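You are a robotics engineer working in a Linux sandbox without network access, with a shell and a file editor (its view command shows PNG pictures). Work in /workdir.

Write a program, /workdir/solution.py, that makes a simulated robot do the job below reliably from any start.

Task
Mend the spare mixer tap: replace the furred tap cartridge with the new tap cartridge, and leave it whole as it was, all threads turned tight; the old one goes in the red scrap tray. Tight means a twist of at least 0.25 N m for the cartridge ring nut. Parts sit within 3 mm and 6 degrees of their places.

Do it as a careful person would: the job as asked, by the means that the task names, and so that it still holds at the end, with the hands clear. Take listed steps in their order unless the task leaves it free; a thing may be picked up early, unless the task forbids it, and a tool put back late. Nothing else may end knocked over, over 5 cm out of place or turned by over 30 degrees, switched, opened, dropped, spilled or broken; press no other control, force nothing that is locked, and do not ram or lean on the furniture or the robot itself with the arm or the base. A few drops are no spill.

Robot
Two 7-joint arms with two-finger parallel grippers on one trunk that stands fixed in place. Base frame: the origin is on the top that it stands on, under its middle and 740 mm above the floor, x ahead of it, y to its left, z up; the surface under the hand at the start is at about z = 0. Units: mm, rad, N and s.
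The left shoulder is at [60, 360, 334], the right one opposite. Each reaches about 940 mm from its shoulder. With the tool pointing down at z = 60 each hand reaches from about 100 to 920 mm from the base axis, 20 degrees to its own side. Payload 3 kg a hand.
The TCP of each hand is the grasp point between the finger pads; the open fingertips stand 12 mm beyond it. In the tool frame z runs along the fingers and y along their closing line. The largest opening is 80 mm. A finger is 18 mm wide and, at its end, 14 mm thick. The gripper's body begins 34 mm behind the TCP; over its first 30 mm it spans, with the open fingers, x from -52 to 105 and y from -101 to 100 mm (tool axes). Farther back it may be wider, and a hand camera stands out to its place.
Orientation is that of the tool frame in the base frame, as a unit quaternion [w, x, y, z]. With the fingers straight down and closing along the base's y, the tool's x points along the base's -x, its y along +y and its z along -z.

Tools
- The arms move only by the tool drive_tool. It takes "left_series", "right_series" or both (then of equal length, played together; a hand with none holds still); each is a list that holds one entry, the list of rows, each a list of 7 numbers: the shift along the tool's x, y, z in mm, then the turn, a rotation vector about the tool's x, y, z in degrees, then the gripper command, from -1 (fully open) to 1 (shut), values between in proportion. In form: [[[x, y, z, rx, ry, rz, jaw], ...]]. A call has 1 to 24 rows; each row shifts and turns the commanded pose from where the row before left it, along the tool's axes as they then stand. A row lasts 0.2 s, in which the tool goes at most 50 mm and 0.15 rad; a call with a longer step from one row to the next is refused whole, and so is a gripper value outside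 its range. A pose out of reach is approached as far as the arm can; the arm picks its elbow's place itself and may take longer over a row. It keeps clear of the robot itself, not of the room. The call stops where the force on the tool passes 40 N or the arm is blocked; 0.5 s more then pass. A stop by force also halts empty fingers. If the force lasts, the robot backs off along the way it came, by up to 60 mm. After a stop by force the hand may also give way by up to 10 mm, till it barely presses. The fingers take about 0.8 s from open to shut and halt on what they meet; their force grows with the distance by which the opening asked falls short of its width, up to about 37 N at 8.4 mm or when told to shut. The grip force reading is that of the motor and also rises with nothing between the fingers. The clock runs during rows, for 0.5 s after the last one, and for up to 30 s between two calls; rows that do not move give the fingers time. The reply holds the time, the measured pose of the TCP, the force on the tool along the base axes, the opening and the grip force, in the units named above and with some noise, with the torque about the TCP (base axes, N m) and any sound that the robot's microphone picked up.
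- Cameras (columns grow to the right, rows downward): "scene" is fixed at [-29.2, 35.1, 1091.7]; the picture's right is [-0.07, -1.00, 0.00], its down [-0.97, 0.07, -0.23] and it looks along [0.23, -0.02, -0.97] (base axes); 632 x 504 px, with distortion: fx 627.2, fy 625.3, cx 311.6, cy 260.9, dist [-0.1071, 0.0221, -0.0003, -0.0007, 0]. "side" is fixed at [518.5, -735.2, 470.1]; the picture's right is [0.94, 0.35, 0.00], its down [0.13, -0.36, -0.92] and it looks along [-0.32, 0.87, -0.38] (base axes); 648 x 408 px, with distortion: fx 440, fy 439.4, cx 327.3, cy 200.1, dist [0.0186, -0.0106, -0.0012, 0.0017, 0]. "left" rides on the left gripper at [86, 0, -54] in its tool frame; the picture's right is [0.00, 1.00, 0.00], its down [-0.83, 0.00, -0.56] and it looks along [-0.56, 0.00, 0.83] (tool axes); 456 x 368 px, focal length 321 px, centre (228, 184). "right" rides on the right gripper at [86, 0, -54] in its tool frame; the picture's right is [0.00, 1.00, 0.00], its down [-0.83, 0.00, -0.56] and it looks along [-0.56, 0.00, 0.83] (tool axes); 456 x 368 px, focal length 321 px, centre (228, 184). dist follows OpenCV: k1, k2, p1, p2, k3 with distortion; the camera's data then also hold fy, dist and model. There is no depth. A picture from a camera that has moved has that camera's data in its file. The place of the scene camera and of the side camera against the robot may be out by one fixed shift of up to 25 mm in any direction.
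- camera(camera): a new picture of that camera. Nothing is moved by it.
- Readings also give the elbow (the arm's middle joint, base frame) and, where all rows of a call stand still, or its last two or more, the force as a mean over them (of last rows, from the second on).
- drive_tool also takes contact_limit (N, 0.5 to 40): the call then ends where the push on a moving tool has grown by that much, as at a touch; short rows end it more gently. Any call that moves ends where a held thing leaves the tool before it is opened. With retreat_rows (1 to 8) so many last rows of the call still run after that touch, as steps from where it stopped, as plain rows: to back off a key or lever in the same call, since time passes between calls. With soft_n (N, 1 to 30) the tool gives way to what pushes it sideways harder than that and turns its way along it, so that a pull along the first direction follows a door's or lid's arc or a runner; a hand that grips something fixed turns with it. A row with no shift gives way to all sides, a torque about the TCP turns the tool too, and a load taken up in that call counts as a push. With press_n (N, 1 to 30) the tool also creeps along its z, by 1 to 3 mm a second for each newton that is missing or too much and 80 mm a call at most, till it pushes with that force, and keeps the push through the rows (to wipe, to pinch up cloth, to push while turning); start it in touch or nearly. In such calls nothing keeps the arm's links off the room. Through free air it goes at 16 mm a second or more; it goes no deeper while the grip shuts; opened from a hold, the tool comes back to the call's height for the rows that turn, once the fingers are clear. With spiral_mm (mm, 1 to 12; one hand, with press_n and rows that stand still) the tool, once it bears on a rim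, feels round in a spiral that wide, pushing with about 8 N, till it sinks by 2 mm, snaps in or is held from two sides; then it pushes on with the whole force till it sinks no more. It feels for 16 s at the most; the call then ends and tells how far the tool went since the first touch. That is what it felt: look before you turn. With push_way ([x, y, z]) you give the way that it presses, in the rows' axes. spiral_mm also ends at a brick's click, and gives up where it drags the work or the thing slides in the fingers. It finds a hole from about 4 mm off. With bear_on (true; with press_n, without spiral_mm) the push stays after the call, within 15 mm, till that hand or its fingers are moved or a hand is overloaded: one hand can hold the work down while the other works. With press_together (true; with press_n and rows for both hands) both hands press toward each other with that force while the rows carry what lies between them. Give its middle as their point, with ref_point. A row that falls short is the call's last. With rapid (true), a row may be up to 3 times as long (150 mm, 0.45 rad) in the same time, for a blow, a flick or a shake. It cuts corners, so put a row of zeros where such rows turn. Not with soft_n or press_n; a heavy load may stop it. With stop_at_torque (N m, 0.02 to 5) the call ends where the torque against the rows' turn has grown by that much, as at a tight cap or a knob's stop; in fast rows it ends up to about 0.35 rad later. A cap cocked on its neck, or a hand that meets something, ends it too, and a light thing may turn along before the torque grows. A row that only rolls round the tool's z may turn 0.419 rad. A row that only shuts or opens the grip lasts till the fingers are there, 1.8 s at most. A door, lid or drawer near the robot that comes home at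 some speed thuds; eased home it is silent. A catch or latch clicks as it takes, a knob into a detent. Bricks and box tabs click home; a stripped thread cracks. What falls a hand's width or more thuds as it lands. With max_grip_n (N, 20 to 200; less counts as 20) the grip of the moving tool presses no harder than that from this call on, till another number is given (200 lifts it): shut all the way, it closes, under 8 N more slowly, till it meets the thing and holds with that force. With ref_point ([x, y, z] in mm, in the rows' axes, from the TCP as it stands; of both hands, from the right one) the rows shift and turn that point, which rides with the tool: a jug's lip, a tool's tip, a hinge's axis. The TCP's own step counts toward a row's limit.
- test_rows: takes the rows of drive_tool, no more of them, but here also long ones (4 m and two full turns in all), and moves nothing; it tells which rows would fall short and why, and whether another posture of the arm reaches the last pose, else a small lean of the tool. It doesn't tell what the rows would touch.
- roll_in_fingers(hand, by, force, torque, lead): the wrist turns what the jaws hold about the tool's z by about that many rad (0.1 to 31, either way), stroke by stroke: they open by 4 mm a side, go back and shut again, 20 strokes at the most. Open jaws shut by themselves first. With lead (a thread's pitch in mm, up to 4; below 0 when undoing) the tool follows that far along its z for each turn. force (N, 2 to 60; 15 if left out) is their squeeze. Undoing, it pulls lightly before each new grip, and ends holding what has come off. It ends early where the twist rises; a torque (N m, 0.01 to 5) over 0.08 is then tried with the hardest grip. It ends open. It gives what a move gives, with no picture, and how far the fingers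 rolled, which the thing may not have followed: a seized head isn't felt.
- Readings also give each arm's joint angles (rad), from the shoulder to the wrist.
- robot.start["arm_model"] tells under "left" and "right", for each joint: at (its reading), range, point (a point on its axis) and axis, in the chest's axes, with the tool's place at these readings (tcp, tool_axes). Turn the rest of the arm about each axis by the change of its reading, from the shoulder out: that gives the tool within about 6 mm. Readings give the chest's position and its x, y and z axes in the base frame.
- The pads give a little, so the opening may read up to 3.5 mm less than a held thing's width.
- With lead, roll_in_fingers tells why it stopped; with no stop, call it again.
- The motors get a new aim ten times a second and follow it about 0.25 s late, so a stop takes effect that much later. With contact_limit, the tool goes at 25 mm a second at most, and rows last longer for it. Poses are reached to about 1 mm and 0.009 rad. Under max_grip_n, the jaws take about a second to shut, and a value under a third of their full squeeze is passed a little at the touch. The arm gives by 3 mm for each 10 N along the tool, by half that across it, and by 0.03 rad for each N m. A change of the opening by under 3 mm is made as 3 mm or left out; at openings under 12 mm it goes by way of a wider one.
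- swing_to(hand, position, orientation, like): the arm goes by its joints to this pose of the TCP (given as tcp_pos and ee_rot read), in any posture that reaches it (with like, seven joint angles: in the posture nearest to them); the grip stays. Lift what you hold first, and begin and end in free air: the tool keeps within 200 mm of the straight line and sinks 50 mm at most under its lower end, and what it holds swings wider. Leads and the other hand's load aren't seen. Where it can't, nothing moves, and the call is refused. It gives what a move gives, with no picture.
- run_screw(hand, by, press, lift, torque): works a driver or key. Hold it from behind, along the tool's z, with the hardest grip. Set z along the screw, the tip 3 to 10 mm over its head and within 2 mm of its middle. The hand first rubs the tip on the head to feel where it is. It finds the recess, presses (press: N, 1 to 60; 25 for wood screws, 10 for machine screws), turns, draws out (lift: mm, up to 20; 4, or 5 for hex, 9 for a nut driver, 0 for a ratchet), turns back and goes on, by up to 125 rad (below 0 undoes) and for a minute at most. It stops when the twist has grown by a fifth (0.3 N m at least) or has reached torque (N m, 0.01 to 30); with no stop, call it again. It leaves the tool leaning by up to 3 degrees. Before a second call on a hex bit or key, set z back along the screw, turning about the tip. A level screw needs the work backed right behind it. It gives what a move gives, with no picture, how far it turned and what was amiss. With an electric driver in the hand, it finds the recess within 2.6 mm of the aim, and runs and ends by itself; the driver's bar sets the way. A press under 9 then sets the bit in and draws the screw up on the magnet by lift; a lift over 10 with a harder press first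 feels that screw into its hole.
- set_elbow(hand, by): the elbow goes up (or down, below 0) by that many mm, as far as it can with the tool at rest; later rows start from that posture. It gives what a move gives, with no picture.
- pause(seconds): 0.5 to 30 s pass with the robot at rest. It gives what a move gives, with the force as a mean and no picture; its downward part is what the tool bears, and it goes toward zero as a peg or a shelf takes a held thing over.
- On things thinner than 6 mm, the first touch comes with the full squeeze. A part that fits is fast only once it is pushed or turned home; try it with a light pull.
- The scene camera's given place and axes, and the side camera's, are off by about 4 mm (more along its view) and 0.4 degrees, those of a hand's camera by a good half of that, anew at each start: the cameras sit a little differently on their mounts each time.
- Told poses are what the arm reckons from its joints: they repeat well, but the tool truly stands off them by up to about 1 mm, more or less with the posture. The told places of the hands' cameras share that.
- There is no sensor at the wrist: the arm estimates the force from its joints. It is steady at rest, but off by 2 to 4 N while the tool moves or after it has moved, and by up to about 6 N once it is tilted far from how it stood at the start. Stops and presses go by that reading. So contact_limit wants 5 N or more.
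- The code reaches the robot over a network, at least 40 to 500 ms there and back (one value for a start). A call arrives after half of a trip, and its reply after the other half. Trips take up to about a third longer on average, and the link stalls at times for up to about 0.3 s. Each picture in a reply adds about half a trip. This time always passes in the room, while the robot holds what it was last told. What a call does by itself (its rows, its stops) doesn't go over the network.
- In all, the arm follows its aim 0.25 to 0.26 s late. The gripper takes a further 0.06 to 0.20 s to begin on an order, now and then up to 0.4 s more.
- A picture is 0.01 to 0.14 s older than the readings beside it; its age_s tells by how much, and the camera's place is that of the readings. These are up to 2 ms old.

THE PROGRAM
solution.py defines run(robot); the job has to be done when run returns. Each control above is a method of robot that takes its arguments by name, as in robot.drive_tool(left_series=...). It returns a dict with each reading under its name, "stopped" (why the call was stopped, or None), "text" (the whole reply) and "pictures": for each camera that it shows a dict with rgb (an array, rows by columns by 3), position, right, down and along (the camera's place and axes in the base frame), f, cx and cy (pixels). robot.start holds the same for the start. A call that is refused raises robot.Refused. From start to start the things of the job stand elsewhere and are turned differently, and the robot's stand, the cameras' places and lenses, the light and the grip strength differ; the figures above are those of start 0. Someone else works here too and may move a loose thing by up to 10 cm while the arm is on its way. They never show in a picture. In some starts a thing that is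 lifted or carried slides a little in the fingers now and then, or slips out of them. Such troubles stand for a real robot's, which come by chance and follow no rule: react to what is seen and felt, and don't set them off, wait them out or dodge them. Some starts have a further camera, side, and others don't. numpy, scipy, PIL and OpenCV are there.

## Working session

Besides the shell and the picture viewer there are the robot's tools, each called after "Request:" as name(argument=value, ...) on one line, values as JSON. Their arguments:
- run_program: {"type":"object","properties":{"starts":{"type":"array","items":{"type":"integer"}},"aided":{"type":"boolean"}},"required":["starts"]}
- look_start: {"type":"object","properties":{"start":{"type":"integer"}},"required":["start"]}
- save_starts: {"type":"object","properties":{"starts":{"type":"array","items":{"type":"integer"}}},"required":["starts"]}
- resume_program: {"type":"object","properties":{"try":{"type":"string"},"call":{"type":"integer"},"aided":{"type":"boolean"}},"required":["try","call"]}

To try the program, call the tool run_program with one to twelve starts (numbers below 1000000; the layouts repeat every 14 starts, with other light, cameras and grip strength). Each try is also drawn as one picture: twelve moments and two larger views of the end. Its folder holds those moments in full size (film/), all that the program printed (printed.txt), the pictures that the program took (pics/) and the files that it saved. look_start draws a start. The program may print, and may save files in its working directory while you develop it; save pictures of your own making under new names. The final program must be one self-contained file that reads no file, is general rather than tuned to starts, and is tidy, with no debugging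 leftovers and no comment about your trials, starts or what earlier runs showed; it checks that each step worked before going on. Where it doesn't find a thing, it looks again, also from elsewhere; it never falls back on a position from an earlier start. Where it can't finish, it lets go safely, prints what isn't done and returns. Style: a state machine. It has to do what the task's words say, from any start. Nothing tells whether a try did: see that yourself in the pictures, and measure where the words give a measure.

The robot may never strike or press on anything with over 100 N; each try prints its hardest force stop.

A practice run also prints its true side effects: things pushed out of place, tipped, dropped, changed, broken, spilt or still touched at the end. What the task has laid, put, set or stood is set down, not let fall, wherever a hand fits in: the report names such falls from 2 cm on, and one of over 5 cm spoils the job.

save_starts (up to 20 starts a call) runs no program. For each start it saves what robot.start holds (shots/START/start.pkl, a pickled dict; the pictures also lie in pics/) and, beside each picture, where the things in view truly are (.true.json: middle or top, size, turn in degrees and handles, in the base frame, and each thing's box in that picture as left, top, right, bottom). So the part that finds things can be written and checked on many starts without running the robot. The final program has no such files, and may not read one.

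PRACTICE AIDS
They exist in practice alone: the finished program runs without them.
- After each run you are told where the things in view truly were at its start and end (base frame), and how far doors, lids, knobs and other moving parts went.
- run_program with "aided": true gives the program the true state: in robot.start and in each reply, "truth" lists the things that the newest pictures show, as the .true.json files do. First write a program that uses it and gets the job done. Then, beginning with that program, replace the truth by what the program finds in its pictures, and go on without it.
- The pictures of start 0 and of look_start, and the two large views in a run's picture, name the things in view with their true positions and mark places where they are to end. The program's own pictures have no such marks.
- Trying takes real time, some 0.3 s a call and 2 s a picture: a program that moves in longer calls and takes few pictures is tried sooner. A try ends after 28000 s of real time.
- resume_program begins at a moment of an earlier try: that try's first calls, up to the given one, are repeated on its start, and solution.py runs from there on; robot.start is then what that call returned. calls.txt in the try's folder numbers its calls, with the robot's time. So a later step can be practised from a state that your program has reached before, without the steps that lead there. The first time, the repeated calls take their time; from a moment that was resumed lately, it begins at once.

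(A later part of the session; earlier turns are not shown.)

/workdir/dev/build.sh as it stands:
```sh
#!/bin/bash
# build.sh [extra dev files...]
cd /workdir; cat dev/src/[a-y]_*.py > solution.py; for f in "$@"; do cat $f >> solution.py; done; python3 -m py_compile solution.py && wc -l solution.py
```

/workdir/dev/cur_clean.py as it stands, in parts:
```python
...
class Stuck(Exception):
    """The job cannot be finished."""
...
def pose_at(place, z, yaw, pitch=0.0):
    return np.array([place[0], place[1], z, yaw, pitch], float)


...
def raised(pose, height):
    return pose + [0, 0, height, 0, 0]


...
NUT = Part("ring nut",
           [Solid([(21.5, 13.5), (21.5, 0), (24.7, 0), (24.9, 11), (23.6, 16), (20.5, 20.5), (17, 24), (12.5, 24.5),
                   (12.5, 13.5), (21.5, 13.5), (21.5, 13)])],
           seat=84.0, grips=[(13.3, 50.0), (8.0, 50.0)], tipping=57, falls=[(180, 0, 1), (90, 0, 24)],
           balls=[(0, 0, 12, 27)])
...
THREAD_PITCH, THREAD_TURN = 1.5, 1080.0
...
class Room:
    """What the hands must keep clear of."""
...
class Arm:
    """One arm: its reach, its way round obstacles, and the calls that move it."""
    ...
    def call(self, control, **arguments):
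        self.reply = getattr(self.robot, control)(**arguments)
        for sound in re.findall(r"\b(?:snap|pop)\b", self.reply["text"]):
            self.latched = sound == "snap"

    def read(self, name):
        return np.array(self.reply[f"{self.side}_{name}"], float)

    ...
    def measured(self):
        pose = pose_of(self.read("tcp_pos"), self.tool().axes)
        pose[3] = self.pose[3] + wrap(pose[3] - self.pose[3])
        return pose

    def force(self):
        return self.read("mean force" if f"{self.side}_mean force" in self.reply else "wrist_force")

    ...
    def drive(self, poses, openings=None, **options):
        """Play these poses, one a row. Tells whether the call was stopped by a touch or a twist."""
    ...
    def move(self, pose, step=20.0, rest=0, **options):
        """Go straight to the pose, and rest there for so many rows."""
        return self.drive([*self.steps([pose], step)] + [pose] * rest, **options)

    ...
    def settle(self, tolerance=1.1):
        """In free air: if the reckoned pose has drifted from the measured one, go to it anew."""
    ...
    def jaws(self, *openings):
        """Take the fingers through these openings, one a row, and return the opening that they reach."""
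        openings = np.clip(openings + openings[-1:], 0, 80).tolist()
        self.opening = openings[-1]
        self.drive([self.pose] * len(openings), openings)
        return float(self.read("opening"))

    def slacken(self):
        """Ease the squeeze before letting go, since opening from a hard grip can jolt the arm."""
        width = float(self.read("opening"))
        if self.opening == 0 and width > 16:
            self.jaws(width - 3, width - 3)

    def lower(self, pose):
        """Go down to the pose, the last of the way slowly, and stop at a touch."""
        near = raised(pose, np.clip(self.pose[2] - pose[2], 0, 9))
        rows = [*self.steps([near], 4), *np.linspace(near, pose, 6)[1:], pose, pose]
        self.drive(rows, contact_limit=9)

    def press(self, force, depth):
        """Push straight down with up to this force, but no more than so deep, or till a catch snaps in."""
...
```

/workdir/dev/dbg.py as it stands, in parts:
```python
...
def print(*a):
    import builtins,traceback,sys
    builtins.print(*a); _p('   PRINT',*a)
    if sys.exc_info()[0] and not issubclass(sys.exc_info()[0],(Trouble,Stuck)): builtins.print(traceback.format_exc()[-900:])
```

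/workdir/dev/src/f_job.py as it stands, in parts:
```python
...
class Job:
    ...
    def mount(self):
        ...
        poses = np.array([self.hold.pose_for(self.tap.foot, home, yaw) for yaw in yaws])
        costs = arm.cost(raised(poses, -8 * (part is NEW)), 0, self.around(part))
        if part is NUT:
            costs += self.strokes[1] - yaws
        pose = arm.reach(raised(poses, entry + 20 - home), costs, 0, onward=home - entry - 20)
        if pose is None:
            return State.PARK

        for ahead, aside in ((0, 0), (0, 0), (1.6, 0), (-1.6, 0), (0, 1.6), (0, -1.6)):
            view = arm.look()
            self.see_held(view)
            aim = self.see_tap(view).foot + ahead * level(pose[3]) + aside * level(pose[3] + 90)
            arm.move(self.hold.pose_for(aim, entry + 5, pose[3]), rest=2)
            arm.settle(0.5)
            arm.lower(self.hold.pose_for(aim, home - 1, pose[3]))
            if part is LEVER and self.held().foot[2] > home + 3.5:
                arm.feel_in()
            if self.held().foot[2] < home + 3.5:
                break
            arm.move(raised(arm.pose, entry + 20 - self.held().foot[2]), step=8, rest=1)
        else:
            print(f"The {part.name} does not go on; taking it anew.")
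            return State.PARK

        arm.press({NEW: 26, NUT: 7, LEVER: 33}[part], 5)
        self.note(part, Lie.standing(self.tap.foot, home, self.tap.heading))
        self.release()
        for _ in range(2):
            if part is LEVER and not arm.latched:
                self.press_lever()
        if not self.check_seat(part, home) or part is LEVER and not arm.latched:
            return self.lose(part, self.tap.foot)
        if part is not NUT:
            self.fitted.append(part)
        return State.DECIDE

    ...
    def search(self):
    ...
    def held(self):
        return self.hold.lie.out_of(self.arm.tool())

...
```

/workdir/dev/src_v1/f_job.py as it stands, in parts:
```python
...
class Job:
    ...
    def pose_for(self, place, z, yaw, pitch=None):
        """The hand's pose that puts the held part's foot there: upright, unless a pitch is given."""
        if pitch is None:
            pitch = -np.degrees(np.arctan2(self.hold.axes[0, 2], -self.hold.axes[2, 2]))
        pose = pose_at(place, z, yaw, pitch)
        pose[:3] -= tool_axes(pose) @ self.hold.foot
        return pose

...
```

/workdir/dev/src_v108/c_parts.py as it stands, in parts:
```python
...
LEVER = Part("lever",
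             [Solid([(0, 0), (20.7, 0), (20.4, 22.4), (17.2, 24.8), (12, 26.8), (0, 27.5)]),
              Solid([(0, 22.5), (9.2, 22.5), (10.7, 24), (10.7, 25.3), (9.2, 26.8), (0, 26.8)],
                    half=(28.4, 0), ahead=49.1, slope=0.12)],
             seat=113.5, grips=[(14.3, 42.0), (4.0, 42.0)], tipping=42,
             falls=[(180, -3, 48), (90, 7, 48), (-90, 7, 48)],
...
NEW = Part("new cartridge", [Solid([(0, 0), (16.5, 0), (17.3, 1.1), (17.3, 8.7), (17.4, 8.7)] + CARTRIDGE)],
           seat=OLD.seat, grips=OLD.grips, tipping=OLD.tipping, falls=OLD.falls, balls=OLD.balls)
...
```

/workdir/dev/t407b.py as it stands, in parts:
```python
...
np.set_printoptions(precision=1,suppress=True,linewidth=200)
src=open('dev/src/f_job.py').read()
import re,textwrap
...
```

```bash
cd /workdir; dev/build.sh; d=$(ls -d runs/131_*); cat $d/nut.txt
```

```text
2031 solution.py
2.5 0 off0 d[ 1.2 -1.2] p-0.5 [353.6 338.6 105.7 -84.2  -0.5] F[-3.4  4.6  1.8] q4 3.037 row None 
2.5 1 off0 d[-0.2 -1.2] p-0.7 [353.  339.2 104.5 -36.1  -0.8] F[-0.4  5.1 -0.1] q4 3.025 row None 
2.5 2 off0 d[ 0.2 -0.2] p-0.5 [353.6 338.9 104.2 -56.5   0. ] F[ 0.3  0.3 -0.9] q4 3.033 row None 
2.5 3 off0 d[-0.3  0.3] p0.8 [353.4 339.7 104.4 -72.8   0.8] F[0.7 1.  0.1] q4 3.032 row None 
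2.5 4 off0 d[0.  1.1] p-0.4 [353.4 340.  105.6 -46.4  -0.6] F[-0.  -1.9  2.2] q4 3.025 row None 
2.5 5 off0 d[0.4 1.2] p-0.2 [353.5 339.8 104.8 -82.6  -0.3] F[-0.4 -3.5  0.9] q4 3.03 row None 
2.5 6 off0 d[-0.6 -0.2] p0.5 [352.7 339.2 105.2 -93.9   0.2] F[-0.1  0.5  0.1] q4 3.035 row None 
2.5 7 off0 d[ 0.5 -1.2] p-0.8 [354.1 338.7 104.5 -77.8  -0.8] F[-1.3  2.7  0.2] q4 3.026 row None 
2.5 8 off0 d[0.2 0.5] p-0.9 [353.3 339.5 105.  -85.4  -0.7] F[-0.8 -0.  -0.2] q4 3.03 row None 
2.5 9 off0 d[-0.  1.] p0.2 [353.2 339.7 104.6 -88.1   0.2] F[-1.  -0.1 -0.3] q4 3.028 row None 
2.5 10 off0 d[-0.1 -0.6] p0.5 [353.1 339.2 103.8 -46.    0.2] F[-0.3  0.3 -0.7] q4 3.023 row None 
2.5 11 off0 d[-0.5  0.2] p0.6 [353.5 339.6 104.4 -70.3   0.5] F[ 0.7  0.1 -0.6] q4 3.03 row None 
2.5 12 off0 d[-1.1  0. ] p0.6 [352.7 339.7 104.6 -66.3   0.5] F[-0.8  1.1 -0.3] q4 3.03 row None 
2.5 13 off0 d[-0.6  0.5] p-1.7 [353.  339.7 105.  -96.3  -1.6] F[-1.5  0.4 -1.6] q4 3.032 row None 
2.5 14 off0 d[ 0.2 -0.4] p-1.0 [353.6 339.2 104.7 -52.   -1.1] F[-0.3  1.5 -0.4] q4 3.009 row None 
2.5 15 off0 d[-0.7  1. ] p-0.3 [353.2 339.6 105.1 -33.2  -0.3] F[ 1.6 -0.5 -0.8] q4 3.004 row None 
2.5 16 off0 d[1.2 0.5] p0.9 [353.7 340.  106.3 -77.    0.9] F[-1.2  0.2  0.6] q4 3.018 row 8 
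2.5 17 off0 d[-0.4 -0.6] p1.1 [353.  338.8 105.7 -75.1   0.7] F[0.6 4.7 0.7] q4 3.025 row None 
2.5 18 off0 d[-0.4 -0.2] p0.5 [353.  339.5 104.6 -63.3   0.7] F[-0.7  1.4 -1.3] q4 3.023 row None 
2.5 19 off0 d[-1.2 -0. ] p0.6 [352.7 339.3 105.2 -59.8   0.6] F[ 1.1  0.2 -1. ] q4 3.026 row None 
2.5 20 off0 d[-0.2  0.2] p0.7 [352.8 339.4 104.  -63.9   0.6] F[-0.   0.2 -0.9] q4 3.026 row None 
2.5 21 off0 d[ 0.1 -0.1] p0.2 [353.5 339.5 104.1 -92.7   0.2] F[ 0.  -0.1 -1.9] q4 3.026 row None 
2.5 22 off0 d[1. 1.] p-0.3 [354.1 339.5 105.6 -31.2  -0.9] F[-5.5 -1.8  4.8] q4 3.0 row 9 
2.5 23 off0 d[ 0.4 -1.2] p0.9 [353.3 339.  104.4 -95.2   0.9] F[-1.4  5.4  0.4] q4 3.025 row None 
2.5 24 off0 d[-0.7 -0.6] p0.5 [353.1 338.6 104.5 -43.1   0.5] F[ 0.   1.  -0.8] q4 3.018 row None 
2.5 25 off0 d[-0.1  0.5] p1.4 [353.2 339.6 104.9 -48.5   1. ] F[-0.9  1.  -1. ] q4 3.021 row None 
2.5 26 off0 d[ 1.  -0.8] p-0.7 [354.1 339.1 104.  -53.2  -0.8] F[-3.4  1.1 -0.1] q4 3.014 row None 
2.5 27 off0 d[ 0.5 -0.2] p0.4 [353.7 339.1 104.3 -54.3   0.3] F[-0.7  0.4 -0.9] q4 3.018 row None 
2.5 28 off0 d[-0.7  0.3] p-0.2 [352.5 339.3 104.7 -42.3  -0.2] F[-0.3  0.6 -0.2] q4 3.019 row None 
2.5 29 off0 d[-0.8 -0.9] p0.7 [352.9 339.  104.8 -64.1   0.9] F[ 0.   0.9 -0.5] q4 3.025 row None 
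2.5 30 off0 d[0.2 0.1] p-1.2 [353.8 339.6 104.3 -90.3  -1.3] F[ 0.1  0.3 -0.5] q4 3.032 row None 
2.5 31 off0 d[ 0.1 -0.5] p-0.7 [353.4 338.9 104.7 -68.2  -0.8] F[-1.4  2.   0.9] q4 3.023 row None 
2.5 32 off0 d[ 0.6 -0.3] p0.7 [354.3 339.4 104.6 -24.7   0.6] F[-2.8  1.  -1.2] q4 3.011 row None 
2.5 33 off0 d[ 1.2 -1.2] p-0.4 [353.6 338.6 104.5 -73.7  -0.1] F[-2.3  2.5 -0.3] q4 3.025 row None 
2.5 34 off0 d[0.6 0.8] p0.1 [353.6 340.2 104.5 -52.    0.4] F[-0.2  0.2 -0.7] q4 3.021 row None 
2.5 35 off0 d[-0.2 -0.1] p-0.4 [353.2 339.7 104.7 -36.4  -0.1] F[-0.5  0.7 -1.3] q4 3.011 row None 
2.5 36 off0 d[0.7 1.2] p-0.3 [353.9 340.3 104.2 -24.4  -0.5] F[-1.2 -2.7 -0.6] q4 3.004 row None 
2.5 37 off0 d[ 0.5 -0.4] p-0.0 [353.4 339.3 105.2 -73.7   0. ] F[-2.2  3.4  0.6] q4 3.021 row None 
2.5 38 off0 d[-0.5  0.7] p-0.8 [353.5 339.5 104.3 -73.9  -0.9] F[-0.9 -3.2 -0.1] q4 3.018 row None 
2.5 39 off0 d[-0.8  0.1] p0.1 [352.8 339.3 104.2 -60.2   0.2] F[ 0.3  0.8 -0.7] q4 3.021 row None 
2.5 40 off0 d[1.1 0.2] p-0.2 [354.1 339.5 103.8 -72.2  -0.2] F[-4.5 -2.   2.1] q4 3.018 row None 
2.5 41 off0 d[ 0.5 -1.2] p-0.0 [353.6 338.4 104.  -88.9  -0.2] F[-0.9  1.6 -0.1] q4 3.025 row None 
2.5 42 off0 d[-0.  -0.6] p-0.4 [353.4 338.8 103.9 -91.5  -0.6] F[-0.8  2.2 -0.5] q4 3.028 row None 
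2.5 43 off0 d[ 0.  -0.1] p-0.7 [353.3 339.4 104.3 -36.5  -0.8] F[ 0.3  0.5 -1.6] q4 3.009 row None 
2.5 44 off0 d[-1.2 -0.1] p0.9 [352.5 339.5 104.3 -85.1   1.1] F[ 1.7  1.2 -0.3] q4 3.03 row None 
2.5 45 off0 d[-1.2  0.1] p-0.8 [352.6 339.9 105.1 -90.6  -0.9] F[-0.6  0.5 -0.1] q4 3.032 row None 
2.5 46 off0 d[-0.3 -1.2] p-0.1 [353.3 339.  105.3 -91.6   0.1] F[-1.8  2.5  2.2] q4 3.03 row None 
2.5 47 off0 d[-0.9  0.4] p-0.9 [352.9 339.3 105.3 -77.5  -1.1] F[ 1.  -0.6 -0.9] q4 3.028 row None 
2.5 48 off0 d[-0.1 -0.4] p0.2 [353.4 339.2 104.9 -50.6  -0.1] F[-0.5  0.8 -1. ] q4 3.023 row None 
2.5 49 off0 d[-0.6 -0. ] p-0.1 [353.  339.2 105.  -49.5   0. ] F[ 0.5  1.6 -0.2] q4 3.023 row None 
-1 0 off0 d[ 0.4 -0. ] p-0.4 [353.2 339.4 101.7 -88.4  -0.4] F[-1.3  1.1 -1.3] q4 3.032 row 9 
-1 1 off0 d[0.5 0.1] p-0.9 [353.5 339.4 101.5 -39.2  -0.9] F[-4.5 -2.3  3.4] q4 3.014 row 9 
-1 2 off0 d[ 1.2 -0.1] p-0.7 [353.3 339.4 101.6 -90.2  -0.6] F[-0.4  0.8 -0.3] q4 3.033 row 9 
-1 3 off0 d[0.4 0.7] p-0.4 [353.3 339.9 101.6 -61.3  -0.5] F[-1.9  1.7  1. ] q4 3.026 row 9 
-1 4 off0 d[0.8 0.5] p0.7 [353.1 339.9 101.6 -61.8   0.7] F[-0.7  0.2 -0.6] q4 3.03 row 9 
-1 5 off12 d[ 0.4 -0.1] p1.0 [353.3 339.6 101.6 -73.7   1.1] F[-0.7  0.9 -0.1] q4 3.033 row 9 
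-1 6 off0 d[-0.2  0.5] p-0.2 [353.4 339.7 102.3 -96.2  -0.1] F[-0.4  1.5 -0.4] q4 3.03 row 9 
-1 7 off12 d[-0.1 -0.1] p-1.5 [353.3 339.5 102.6 -86.3  -1.5] F[-0.2  0.1  0.7] q4 3.032 row 8 
-1 8 off0 d[0.3 0.8] p1.2 [353.1 339.8 102.8 -89.4   1.3] F[-1.   0.4  0.1] q4 3.028 row 8 
-1 9 off0 d[-0.4  0.1] p-0.5 [353.2 339.3 101.4 -79.3  -0.4] F[-0.2  0.9  0.2] q4 3.032 row 9 
-1 10 off0 d[ 1.2 -0.6] p-0.1 [353.9 339.2 105.6 -98.5   0.1] F[-2.4  1.9  0.1] q4 3.033 row 8 
-1 11 off0 d[0.7 0. ] p-0.5 [353.6 339.3 101.7 -41.1  -0.7] F[-2.3  2.2  2.9] q4 3.021 row 9 
-1 12 off0 d[-0.8 -0.9] p-0.5 [353.6 339.  102.3 -56.   -0.4] F[-0.3  1.5  0.2] q4 3.028 row 9 
-1 13 off12 d[-1.2 -0.5] p-0.4 [353.7 339.2 102.5 -27.8  -0.3] F[ 0.9  0.3 -2.9] q4 3.023 row 9 
-1 14 off0 d[0.7 1.1] p-0.9 [353.5 339.2 102.8 -24.2  -0.8] F[-2.2  0.7  1.5] q4 3.018 row 9 
-1 15 off0 d[-0.   0.6] p0.4 [353.3 339.4 101.6 -35.2   0.5] F[-1.  -1.1 -2.5] q4 3.026 row 9 
-1 16 off12 d[-0.3  0.2] p-0.3 [353.3 339.4 101.7 -87.   -0.1] F[-0.8  2.2 -2.1] q4 3.033 row 9 
-1 17 off0 d[-0.9 -1.1] p-0.9 [353.2 339.4 101.7 -72.8  -0.8] F[ 6.   7.  -2.6] q4 3.032 row 10 SPIKE 125
-1 18 off0 d[ 0.5 -0.1] p0.7 [353.2 338.9 101.6 -79.1   0.9] F[-1.   1.  -1.4] q4 3.033 row 9 
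-1 19 off12 d[-0.4  0.5] p-0.5 [353.5 339.3 101.7 -46.2  -0.5] F[ 1.   1.3 -0.5] q4 3.025 row 9 SPIKE 156
-1 20 off12 d[ 0.8 -0.5] p0.6 [353.8 338.2 101.7 -69.3   0.6] F[ 1.3 -0.6 -5.4] q4 3.032 row 9 
-1 21 off0 d[ 1.  -0.5] p1.2 [353.1 339.3 101.5 -95.9   1.2] F[-0.2  2.2 -1.4] q4 3.03 row 9 
-1 22 off0 d[-0.8  0.1] p0.1 [353.3 339.4 101.7 -61.5   0.1] F[ 0.4  1.2 -3.9] q4 3.026 row 9 SPIKE 112
-1 23 off12 d[-0.1  0.1] p-0.6 [353.5 339.5 101.6 -29.1  -0.6] F[ 1.7  0.8 -4. ] q4 3.016 row 9 
-1 24 off0 d[0.4 1.2] p-0.7 [353.2 339.7 101.4 -45.   -0.5] F[-2.3 -4.7  1.3] q4 3.019 row 10 
-1 25 off0 d[ 0.5 -0.3] p0.1 [353.4 339.1 101.6 -92.3   0.3] F[-8.9  2.2  5.8] q4 3.03 row 10 SPIKE 44
-1 26 off0 d[ 0.8 -0.5] p-2.0 [353.3 339.  101.6 -90.3  -2.3] F[-3.7  2.3  1.7] q4 3.033 row 8 
-1 27 off0 d[ 1.1 -0.5] p-1.0 [353.7 339.2 102.  -32.9  -0.7] F[0.  0.6 0.2] q4 3.014 row 9 
-1 28 off0 d[0.4 0.1] p0.5 [353.7 339.3 102.3 -28.2   0.4] F[-0.7  0.6 -0.1] q4 3.021 row 9 
-1 29 off0 d[0.2 0.5] p1.4 [353.5 339.4 102.7 -38.8   1.2] F[-0.3  1.3  0.5] q4 3.03 row 9 
-1 30 off0 d[-0.1 -0.4] p0.7 [353.5 339.1 101.8 -63.5   0.7] F[-0.3  1.4  0.2] q4 3.03 row 9 
-1 31 off12 d[-0.2  0.8] p1.1 [353.4 339.5 101.5 -29.8   1.2] F[-1.2  1.5  0.3] q4 3.032 row 9 
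-1 32 off0 d[ 0.6 -0. ] p0.2 [353.5 339.6 101.4 -79.6   0. ] F[-0.6  1.8  1. ] q4 3.035 row 10 
-1 33 off0 d[0.1 0.4] p-0.3 [353.2 339.5 101.3 -86.3  -0.4] F[-0.2  2.2  0.8] q4 3.033 row 9 
-1 34 off0 d[-0.7  1. ] p-0.4 [353.3 339.7 101.6 -53.8  -0.3] F[ 0.7 -0.4  0.1] q4 3.023 row 9 
-1 35 off0 d[-0.9 -0.1] p0.4 [352.9 339.9 101.7 -40.6   0.3] F[-1.5  0.4  2.1] q4 3.025 row 9 
-1 36 off0 d[1. 1.] p0.6 [353.1 339.9 101.5 -68.2   0.8] F[-0.9  0.9 -0.1] q4 3.032 row 9 
-1 37 off12 d[0.8 0.4] p-0.6 [353.1 339.7 101.6 -29.1  -0.6] F[ 2.4  0.6 -7.3] q4 3.018 row 9 
-1 38 off0 d[1.  0.2] p-1.6 [353.2 339.5 101.6 -52.   -1.8] F[-0.9  1.9 -3. ] q4 3.023 row 9 
-1 39 off0 d[ 0.7 -0.2] p0.6 [353.7 339.3 101.6 -38.2   0.6] F[-4.9 -1.   1.6] q4 3.028 row 9 
-1 40 off0 d[ 0.4 -0.4] p0.8 [353.9 339.1 101.8 -43.7   0.7] F[-0.2  0.8  0.2] q4 3.03 row 9 
-1 41 off0 d[0.9 0.1] p0.2 [353.7 338.7 101.6 -61.8  -0.1] F[-0.3  1.1  0.5] q4 3.032 row 9 
-1 42 off0 d[-0.7 -0.9] p-0.9 [353.2 339.3 101.6 -91.9  -1.1] F[ 2.3  2.2 -3.6] q4 3.032 row 9 SPIKE 70
-1 43 off0 d[-0.4  0.1] p-0.9 [353.5 339.6 101.7 -27.4  -0.7] F[ 0.4 -1.  -5.5] q4 3.005 row 9 
-1 44 off0 d[ 0.6 -1.2] p-1.3 [353.4 339.  101.7 -85.2  -1.4] F[-0.2  1.5 -0.3] q4 3.028 row 9 
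-1 45 off0 d[ 0.4 -0.3] p-0.4 [354.1 338.8 101.7 -38.2  -0.2] F[ 0.7  1.8 -1.6] q4 3.014 row 9 
-1 46 off0 d[ 0.3 -0. ] p0.8 [353.8 338.5 101.7 -61.8   0.7] F[ 1.   1.3 -4.3] q4 3.026 row 9 
-1 47 off0 d[-0.5 -0.3] p0.9 [354.1 338.8 101.8 -44.7   1. ] F[ 0.5 -0.1 -1.5] q4 3.026 row 9 
-1 48 off0 d[ 0.9 -0. ] p0.7 [353.4 339.6 101.5 -43.5   0.8] F[-0.7  1.3  1.7] q4 3.028 row 9 SPIKE 47
-1 49 off0 d[-0.3  0.6] p-0.6 [353.1 339.5 101.4 -91.9  -0.4] F[-0.1  0.1  0.8] q4 3.033 row 9 
```

```bash
cd /workdir; cat > dev/exp_nut2.py <<'E'
def run(robot):
    arm=Arm(robot,SIDE,Room()); arm.opening=75.0
    np.set_printoptions(precision=1,suppress=True,linewidth=200)
    top=arm.pose[3]; axis=np.array(AXIS); rng=np.random.default_rng(4)
    z=NUT.seat+NUT.grip+THREAD_PITCH*THREAD_TURN/360
    def grip(yaw,d=0):
        arm.move(pose_at(axis+d,z,yaw),step=8,rest=1); arm.settle(0.8)
        arm.grip=arm.jaws(NUT.width+6,NUT.width+3,NUT.width,NUT.width-3,0,0)
    def loose():
        z0=arm.measured()[2]; arm.move(raised(arm.pose,4.5),rest=3)
        return arm.measured()[2]>z0+3 and arm.force()[2]>-5
    def off():
        yaw=arm.pose[3]
        for turn in (0,12,25,40,55):
            if turn: arm.move(pose_at(arm.pose,z,yaw+turn),rest=1)
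            if loose(): return turn
        raise Stuck('not off')
    def stops(): return [l for l in arm.reply['text'].split('\n') if 'stops so far' in l]
    def note(what):
        s=arm.reply['stopped'] or ''; m=re.search(r'limit at (\d+)',s); r=re.search(r'row (\d+)',s)
        line=f"{what} {arm.measured()} F{arm.force()} q4 {arm.read('joint angles')[3]} row {r and r[1]} {'SPIKE '+m[1] if m else ''}"
        open('nut.txt','a').write(line+'\n')
        if m: print(line)
    grip(top-50); on=True
    for mode,droop in MODES:
      for i in range(CYCLES):
        try:
            t=off() if on else -1
            arm.move(pose_at(axis,118,arm.pose[3]),step=6)
            d=np.clip(rng.normal(0,0.7,2),-1.2,1.2); yaw=top-rng.uniform(25,100); pitch=rng.normal(0,0.8)
            arm.move(pose_at(axis+d,118,yaw,pitch),rest=1)
            if droop and arm.read('elbow')[2]>droop+5: arm.call('set_elbow',hand=SIDE,by=float(droop-arm.read('elbow')[2]))
            if not droop and i==0: arm.call('set_elbow',hand=SIDE,by=60.0)
            arm.settle(0.5)
            arm.lower(pose_at(axis+d,z+mode,yaw,pitch)); note(f"{mode} {droop} {i} off{t} d{d} p{pitch:.1f}")
            on=arm.measured()[2]<z+5.5
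            if on:
                if mode<0: arm.press(7,5)
                if mode>0 or i%3==2:
                    d=rng.normal(0,0.5,2); yaw=top-rng.uniform(15,40)
                    arm.slacken(); arm.jaws(NUT.width+3,NUT.width+9,NUT.width+20); arm.pose=arm.measured(); grip(yaw,d)
                if mode>0:
                    pose=pose_at(axis+d,z-2,yaw-110); arm.drive([*np.linspace(arm.pose,pose,11)[1:],pose],stop_at_torque=0.6); note('      stroke')
                    if i%10==0: print(i,'loose after stroke',loose())
                    pose=pose_at(axis+d,z,yaw+5); arm.drive([*np.linspace(arm.pose,pose,11)[1:],pose])
        except Trouble as t: print(mode,i,'TROUBLE',str(t)[:130],arm.measured())
        except Stuck as t: print(mode,i,t); return
      print(mode,droop,stops())
CYCLES=50; MODES=((-1,615),(2.5,0)); SIDE='left'; AXIS=(353.5,339.5)
E
dev/build.sh dev/exp_nut2.py
```

```text
2080 solution.py
```

Request:
resume_program(try="124_start365", call=282)

```text
start 365: the program ran to its end; ended at 2043 s after 1004 calls; force stops 9, the hardest at 166 N; side effects: mixer cartridge is still touched; mixer nut is still touched; picture: runs/132_start365/film.png
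truly, at the start (base frame, mm): new tap cartridge middle [250.0, 476.0, 34.0], turned -90.0 degrees; cartridge ring nut middle [354.0, 339.0, 96.0], turned 135.0 degrees; mixer lever middle [377.0, 363.0, 129.0], turned 135.0 degrees; scrap dish top [162.0, 190.0, 4.0], turned 37.0 degrees; leaflet middle [380.0, 26.0, 133.0], turned -134.0 degrees
truly, at the end (base frame, mm): new tap cartridge middle [353.0, 339.0, 95.0], turned -119.0 degrees; cartridge ring nut middle [354.0, 339.0, 101.0], turned 146.0 degrees; mixer lever middle [593.0, 386.0, 16.0], turned 110.0 degrees; furred tap cartridge middle [167.0, 206.0, 38.0], turned 54.0 degrees; scrap dish top [162.0, 190.0, 4.0], turned 37.0 degrees; red scrap tray middle [162.0, 190.0, 13.0], turned 37.0 degrees; leaflet middle [380.0, 26.0, 133.0], turned -134.0 degrees
-1 615 0 off0 d[-0.5 -0.1] p0.5 [353.4 339.4 101.6 -97.5   0.5] F[-0.6  1.8  0.3] q4 2.964 row 9 SPIKE 82
-1 615 1 off0 d[-1.1 -0. ] p0.1 [353.  339.4 102.2 -84.3  -0. ] F[ 7.4  0.5 -6.5] q4 2.958 row 10 SPIKE 120
-1 615 2 off0 d[-1.1  0.2] p1.3 [353.4 339.4 101.8 -91.6   1.3] F[ 0.3  3.1 -2.9] q4 2.964 row 9 SPIKE 115
-1 615 18 off0 d[-0.5 -0.8] p-0.6 [353.6 338.8 101.9 -61.8  -0.6] F[ 2.4  3.7 -3.6] q4 2.964 row 9 SPIKE 135
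-1 615 42 off0 d[-1.1  0.1] p-0.4 [353.2 339.5 101.7 -84.3  -0.6] F[ 13.9   6.1 -13.2] q4 2.964 row 10 SPIKE 51
-1 615 45 off0 d[-0.8 -0.5] p-0.1 [353.8 339.  101.8 -43.1   0.4] F[ 1.2  1.4 -3.7] q4 2.953 row 9 SPIKE 166
-1 615 47 off0 d[-0.7  0.8] p-0.4 [353.5 339.4 101.9 -42.5  -0.1] F[-2.6 -7.8  9.6] q4 2.951 row 10 SPIKE 77
-1 615 ['stops so far: 7, the hardest at 166 N']
0 loose after stroke False
10 loose after stroke False
20 loose after stroke False
30 loose after stroke False
40 loose after stroke False
2.5 48 TROUBLE the left arm was stopped: stopped in row 2 (left hand): the force on the tool passed its limit at 55 N (the readings are from afte [353.9 338.5 125.7 -79.4  -0.5]
2.5 49 TROUBLE the left arm was stopped: stopped in row 2 (left hand): the force on the tool passed its limit at 62 N (the readings are from afte [353.5 338.7 125.7 -77.8  -0.5]
2.5 0 ['stops so far: 9, the hardest at 166 N']
```

```bash
cd /workdir; dev/build.sh; d=$(ls -d runs/132_*); awk 'NR%4==1' $d/nut.txt | head -16; tail -24 $d/nut.txt
```

```text
2031 solution.py
-1 615 0 off0 d[-0.5 -0.1] p0.5 [353.4 339.4 101.6 -97.5   0.5] F[-0.6  1.8  0.3] q4 2.964 row 9 SPIKE 82
-1 615 4 off0 d[-0.6 -0.5] p0.3 [353.2 338.7 102.  -94.8   0.4] F[0.1 1.3 0.1] q4 2.964 row 9 
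-1 615 8 off0 d[-0.6 -0.1] p0.7 [352.7 339.9 101.8 -38.5   0.3] F[-3.9 -2.1  2. ] q4 2.943 row 9 
-1 615 12 off0 d[0.6 0.5] p0.1 [353.7 339.4 101.4 -32.3   0.2] F[-1.6 -3.6  1. ] q4 2.944 row 10 
-1 615 16 off-1 d[-1.2 -0.7] p0.6 [353.2 339.8 101.4 -71.6   0.7] F[ 4.8  6.2 -0.9] q4 2.971 row 10 
-1 615 20 off0 d[ 0.4 -0. ] p-0.1 [353.8 338.8 101.8 -62.5  -0.3] F[-0.1  0.4  0.2] q4 2.967 row 9 
-1 615 24 off0 d[ 1.2 -0.1] p1.8 [353.3 339.8 101.6 -71.    1.5] F[-1.3  0.5 -0.1] q4 2.962 row 9 
-1 615 28 off0 d[ 0.9 -0.8] p0.8 [353.4 339.4 102.8 -77.4   0.5] F[-1.   0.3  0.1] q4 2.962 row 9 
-1 615 32 off0 d[ 0.2 -0.4] p-0.2 [353.5 339.2 101.5 -52.1  -0.1] F[-0.4  0.1  0.1] q4 2.951 row 9 
-1 615 36 off0 d[0.5 0.1] p0.6 [353.7 339.3 101.8 -34.4   0.2] F[ 0.1  0.3 -0.7] q4 2.943 row 9 
-1 615 40 off0 d[ 0.4 -0. ] p0.6 [353.3 339.2 101.4 -93.    0.6] F[-1.5 -0.6 -0.9] q4 2.962 row 9 
-1 615 44 off0 d[0.2 0.4] p1.5 [353.3 339.7 101.8 -81.8   1.4] F[ 1.1  0.8 -0.4] q4 2.965 row 9 
-1 615 48 off0 d[-1.2  0.6] p0.9 [353.7 339.2 102.  -43.1   0.8] F[-1.8  0.5  4.8] q4 2.958 row 9 
2.5 0 1 off0 d[ 0.9 -0.4] p0.1 [354.  338.9 104.6 -49.5   0.1] F[-0.   0.1 -0.3] q4 3.023 row None 
2.5 0 3 off0 d[ 0.7 -0.8] p-0.1 [353.9 339.2 109.  -48.4  -0.3] F[-0.7  0.8 -0.6] q4 3.005 row 7 
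      stroke [ 353.8  340.2  101.1 -146.3   -0.2] F[-0.6  1.5  2.6] q4 3.03 row None 
2.5 0 36 off0 d[ 0.1 -0.2] p-0.3 [353.4 339.8 104.7 -28.6  -0.4] F[ 0.6  1.9 -0.3] q4 3.007 row None 
      stroke [ 353.5  340.2  101.2 -124.2   -0.3] F[3.7 3.9 0.5] q4 3.03 row None 
2.5 0 37 off0 d[-0.1  0.8] p0.8 [353.3 340.6 104.9 -55.3   1. ] F[-2.2  0.1 -0.1] q4 3.016 row None 
      stroke [ 352.4  338.6  101.1 -129.2   -0.1] F[-9.4 -2.6  9.3] q4 3.035 row None 
2.5 0 38 off0 d[-0.2  0.2] p0.1 [353.9 339.5 105.3 -30.4   0.5] F[0.9 0.3 0.2] q4 3.005 row None 
      stroke [ 352.8  339.2  101.3 -129.2   -0.1] F[-1.4 -3.1  4. ] q4 3.033 row None 
2.5 0 39 off0 d[1.2 0.7] p0.7 [353.8 339.9 106.1 -51.8   0.2] F[0.4 2.  0.5] q4 3.011 row 8 
      stroke [ 352.7  339.2  101.7 -127.5    0.3] F[-4.2  1.3  5.2] q4 3.032 row None 
2.5 0 40 off0 d[-0.2 -0.4] p-0.4 [353.1 338.9 106.3 -86.8  -0.2] F[0.4 1.3 0.3] q4 3.025 row 8 
      stroke [ 353.1  339.7  101.9 -144.6    0.1] F[-1.8  1.8  7.4] q4 3.033 row None 
2.5 0 41 off0 d[-0.8 -0.6] p0.3 [353.3 339.2 104.1 -82.    0.2] F[-0.4  1.9  3.6] q4 3.019 row 9 
      stroke [ 352.7  339.2  100.9 -139.4    0. ] F[-4.5  0.8  4.9] q4 3.037 row None 
2.5 0 42 off0 d[ 0.6 -1. ] p-1.1 [353.5 338.8 104.7 -46.3  -0.8] F[ 0.4  1.5 -1.1] q4 3.007 row None 
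      stroke [ 353.1  339.5  101.4 -145.6   -0.1] F[-4.6  0.7  8.3] q4 3.039 row None 
2.5 0 43 off0 d[-1.2  1. ] p0.3 [353.  340.  104.8 -47.2   0.4] F[ 3.1 -1.1 -0. ] q4 3.012 row None 
      stroke [ 352.8  339.3  101.5 -134.     0.1] F[-4.6  0.6  8.1] q4 3.032 row None 
2.5 0 44 off0 d[ 0.4 -0.1] p0.2 [353.9 339.3 104.6 -32.4  -0. ] F[ 0.6  0.7 -1.4] q4 3.004 row None 
      stroke [ 352.9  338.9  101.5 -129.4    0. ] F[-6.1  0.2  8.3] q4 3.033 row None 
2.5 0 45 off0 d[ 0.2 -1.2] p1.4 [353.9 338.7 104.5 -73.5   1.3] F[ 0.2  0.7 -0.3] q4 3.023 row None 
      stroke [ 352.7  338.9  101.8 -127.2    0.3] F[-8.9  2.8  9.6] q4 3.032 row None 
2.5 0 46 off0 d[-0.1  0.8] p-0.2 [353.2 339.4 104.5 -98.4   0. ] F[ 0.6 -0.3 -0.3] q4 3.03 row None 
      stroke [ 354.   340.3  101.  -139.7   -0.1] F[2.  0.4 2.5] q4 3.032 row None 
2.5 0 47 off0 d[0.3 0.4] p0.2 [353.8 340.1 104.  -85.1   0.2] F[0.6 0.1 0. ] q4 3.021 row None 
      stroke [ 353.   338.9  101.8 -128.8    0.2] F[-4.2  5.6  3.6] q4 3.032 row None 
```

```bash
cd /workdir; python3 - <<'E'
p='dev/src/f_job.py'; s=open(p).read()
def rep(a,b):
    global s
    assert s.count(a)==1,a
    s=s.replace(a,b)
rep("""        for ahead, aside in ((0, 0), (0, 0), (1.6, 0)""","""        # A nut that catches its thread in a firm grip jolts the arm, so it is left to slide the last of the way.
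        aimed, enough = home + np.array((3, 5.5) if part is NUT else (-1, 3.5))
        for ahead, aside in ((0, 0), (0, 0), (1.6, 0)""")
rep("self.hold.pose_for(aim, home - 1, pose[3])","self.hold.pose_for(aim, aimed, pose[3])")
rep("self.held().foot[2] > home + 3.5:","self.held().foot[2] > enough:")
rep("self.held().foot[2] < home + 3.5:","self.held().foot[2] < enough:")
rep("""        arm.press({NEW: 26, NUT: 7, LEVER: 33}[part], 5)
""","""        if part is not NUT:
            arm.press(26 if part is NEW else 33, 5)
""")
open(p,'w').write(s)
E
dev/build.sh; cat dev/t407.py; sed -n 236,262p dev/src/c_parts.py; grep -n "^[0-9]\|PRINT\|see_again\|confirm" runs/124_start407/dbg.txt | sed -n '/MOUNT\|SCRAP/,$p' | cut -c1-130
```

```text
2034 solution.py
import sys; sys.path.insert(0,'dev')
from replay import *
np.set_printoptions(precision=1,suppress=True,linewidth=200)
for n in map(int,sys.argv[1:]):
    job,G=replay('124_start407',n)
    part=G['NEW']; lie=job.lies[part]; arm=job.arm
    print('---',n,lie.foot,'axis',G['bearing'](lie.axes[:,2]),'tilt',lie.tilt)
    poses,widths,costs=job.grasps(part,lie)
    back=max(65,105-lie.at(part.middle)[2])
    ac=arm.cost(poses,back,job.around(part),69.)
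    room=np.min([arm.clearance(G['backed_off'](poses,d),job.around(part),69.) for d in (0,back/2,back)],axis=0)
    for i in np.argsort(costs):
        h=G['Hold'](part,lie.within(G['Lie'].of_tool(poses[i])))
        print(poses[i],widths[i],'cost %.0f arm %.0f room %.0f up %.0f'%(costs[i],ac[i],room[i],h.upright_pitch),np.array(h.best_pitch()))


TAP = [Solid([(0, 18), (26.8, 18), (23.2, 22), (23.2, 78.2), (20.5, 78.2), (20.5, 94.5), (19, 94.5),
              (19, 61), (0, 61)]),
       Solid([(0, 0), (1, 0), (1, 6.5), (0, 6.5)], half=(77.9, 57.7)),
       Solid([(0, 6.5), (11.9, 6.5), (11.9, 13), (10.7, 16.1), (8.1, 17.9), (0, 18)], half=(37.4, 33))]
CARTRIDGE = [(17.4, 34.3), (16.6, 35.1), (12, 35.1), (12, 47.8), (10.8, 49), (4.7, 49), (4.7, 66), (3.6, 67.5), (0, 68)]
LEVER = Part("lever",
             [Solid([(0, 0), (20.7, 0), (20.4, 22.4), (17.2, 24.8), (12, 26.8), (0, 27.5)]),
              Solid([(0, 22.5), (9.2, 22.5), (10.7, 24), (10.7, 25.3), (9.2, 26.8), (0, 26.8)],
                    half=(28.4, 0), ahead=49.1, slope=0.12)],
             seat=113.5, grips=[(14.3, 42.0), (4.0, 42.0)], tipping=42,
             falls=[(180, -3, 48), (90, 7, 48), (-90, 7, 48)],
             balls=[(0, 0, 14, 24), (38, 0, 24, 13), (58, 0, 26, 13), (78, 0, 28, 13)])
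NUT = Part("ring nut",
           [Solid([(21.5, 13.5), (21.5, 0), (24.7, 0), (24.9, 11), (23.6, 16), (20.5, 20.5), (17, 24), (12.5, 24.5),
                   (12.5, 13.5), (21.5, 13.5), (21.5, 13)])],
           seat=84.0, grips=[(13.3, 50.0), (8.0, 50.0)], tipping=57, falls=[(180, 0, 1), (90, 0, 24)],
           balls=[(0, 0, 12, 27)])
OLD = Part("old cartridge", [Solid([(0, 0), (16.5, 0), (17.4, 1.1)] + CARTRIDGE)],
           seat=61.0, grips=[(50.3, 24.0), (52.8, 24.0), (20.0, 35.0)], tipping=28, falls=[(90, 0, 36)],
           balls=[(0, 0, 18, 23), (0, 0, 54, 20)])
NEW = Part("new cartridge", [Solid([(0, 0), (16.5, 0), (17.3, 1.1), (17.3, 8.7), (17.4, 8.7)] + CARTRIDGE)],
           seat=OLD.seat, grips=OLD.grips, tipping=OLD.tipping, falls=OLD.falls, balls=OLD.balls)
MOUTH, STEM_TOP = 95.0, 129.0
THREAD_PITCH, THREAD_TURN = 1.5, 1080.0

156:164 t251 SCRAP old cartridge left
173:179 t271 FETCH new cartridge left
178:  185 pic left ['see_again', 'g'] 
179:    185 see_again True new cartridge [248.1 475.5   0. ] h1 t0 share 0.49
180:185 t281 FETCH new cartridge left
184:  190 pic left ['see_again', 'g'] 
185:    190 see_again True new cartridge [248.5 475.8   0. ] h2 t0 share 0.47
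188:  193 pic left ['see_again', 'g'] 
189:    193 see_again True new cartridge [248.4 475.7   0. ] h2 t0 share 0.52
195:197 t299 MOUNT new cartridge left
196:197 t299 PARK new cartridge left
210:  211 pic left ['see_again', 'g'] 
211:    211 see_again True new cartridge [464.5 467.5   0. ] h51 t0 share 0.51
212:211 t321 FETCH new cartridge left
216:  216 pic left ['see_again', 'g'] 
217:    216 see_again True new cartridge [464.4 468.3   0. ] h50 t0 share 0.49
221:  220 pic left ['see_again', 'g'] 
222:    220 see_again True new cartridge [464.5 468.3   0. ] h50 t0 share 0.53
226:   PRINT fetch: the part has slipped
227:223 t341 RECOVER new cartridge left
229:   PRINT Looking for the new cartridge.
233:227 t348 SEARCH new cartridge left
240:  235 pic left ['look_at', 'confirm'] 
241:    235 confirm  new cartridge [464.2 468.8   0. ] h-2 t0 share 0.46
242:235 t357 FETCH new cartridge left
245:  239 pic left ['see_again', 'g'] 
246:    239 see_again True new cartridge [464.3 468.8   0. ] h-4 t0 share 0.48
248:  241 pic left ['see_again', 'g'] 
249:    241 see_again True new cartridge [464.6 469.    0. ] h-4 t0 share 0.51
256:246 t379 MOUNT new cartridge left
258:   PRINT mount: the part has slipped
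259:248 t382 RECOVER new cartridge left
261:   PRINT Looking for the new cartridge.
265:252 t387 SEARCH new cartridge left
274:  262 pic left ['look_at', 'confirm'] 
275:    262 confirm  new cartridge [495.4 338.9  17.3] h-267 t90 share 0.54
276:262 t398 FETCH new cartridge left
280:  267 pic left ['see_again', 'g'] 
281:    267 see_again True new cartridge [496.  339.   17.3] h-267 t90 share 0.61
283:  269 pic left ['see_again', 'g'] 
284:    269 see_again True new cartridge [493.5 338.5  17.3] h-266 t90 share 0.40
290:273 t416 MOUNT new cartridge left
291:273 t416 PARK new cartridge left
306:   PRINT Looking for the new cartridge.
307:287 t449 SEARCH new cartridge left
319:  300 pic left ['look_at', 'confirm'] 
320:    300 confirm  new cartridge [302.5 566.4  17.3] h-129 t90 share 0.54
321:300 t467 FETCH new cartridge left
327:  307 pic left ['see_again', 'g'] 
328:    307 see_again True new cartridge [302.7 566.1  17.3] h-129 t90 share 0.50
330:  309 pic left ['see_again', 'g'] 
331:    309 see_again True new cartridge [303.  566.4  17.3] h-126 t90 share 0.39
337:313 t494 MOUNT new cartridge left
338:313 t494 PARK new cartridge left
349:   PRINT Looking for the new cartridge.
350:323 t512 SEARCH new cartridge left
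359:  333 pic left ['look_at', 'confirm'] 
360:    333 confirm   share 0.40
370:  345 pic left ['look_at', 'confirm'] 
371:    345 confirm  new cartridge [489.6 622.7  17.3] h-223 t90 share 0.42
372:345 t541 FETCH new cartridge left
375:  349 pic left ['see_again', 'g'] 
376:    349 see_again True new cartridge [490.5 623.   17.3] h-223 t90 share 0.42
378:  351 pic left ['see_again', 'g'] 
379:    351 see_again True new cartridge [490.7 623.5  17.3] h-223 t90 share 0.51
385:355 t559 MOUNT new cartridge left
386:355 t559 PARK new cartridge left
391:   PRINT Giving up: there is no room for the new cartridge.
392:358 t566 GIVE_UP new cartridge left
393:   PRINT Not done: the new cartridge is not fitted; the ring nut is not fitted; the lever is not fitted
394:358 t566 PARK new cartridge left
```

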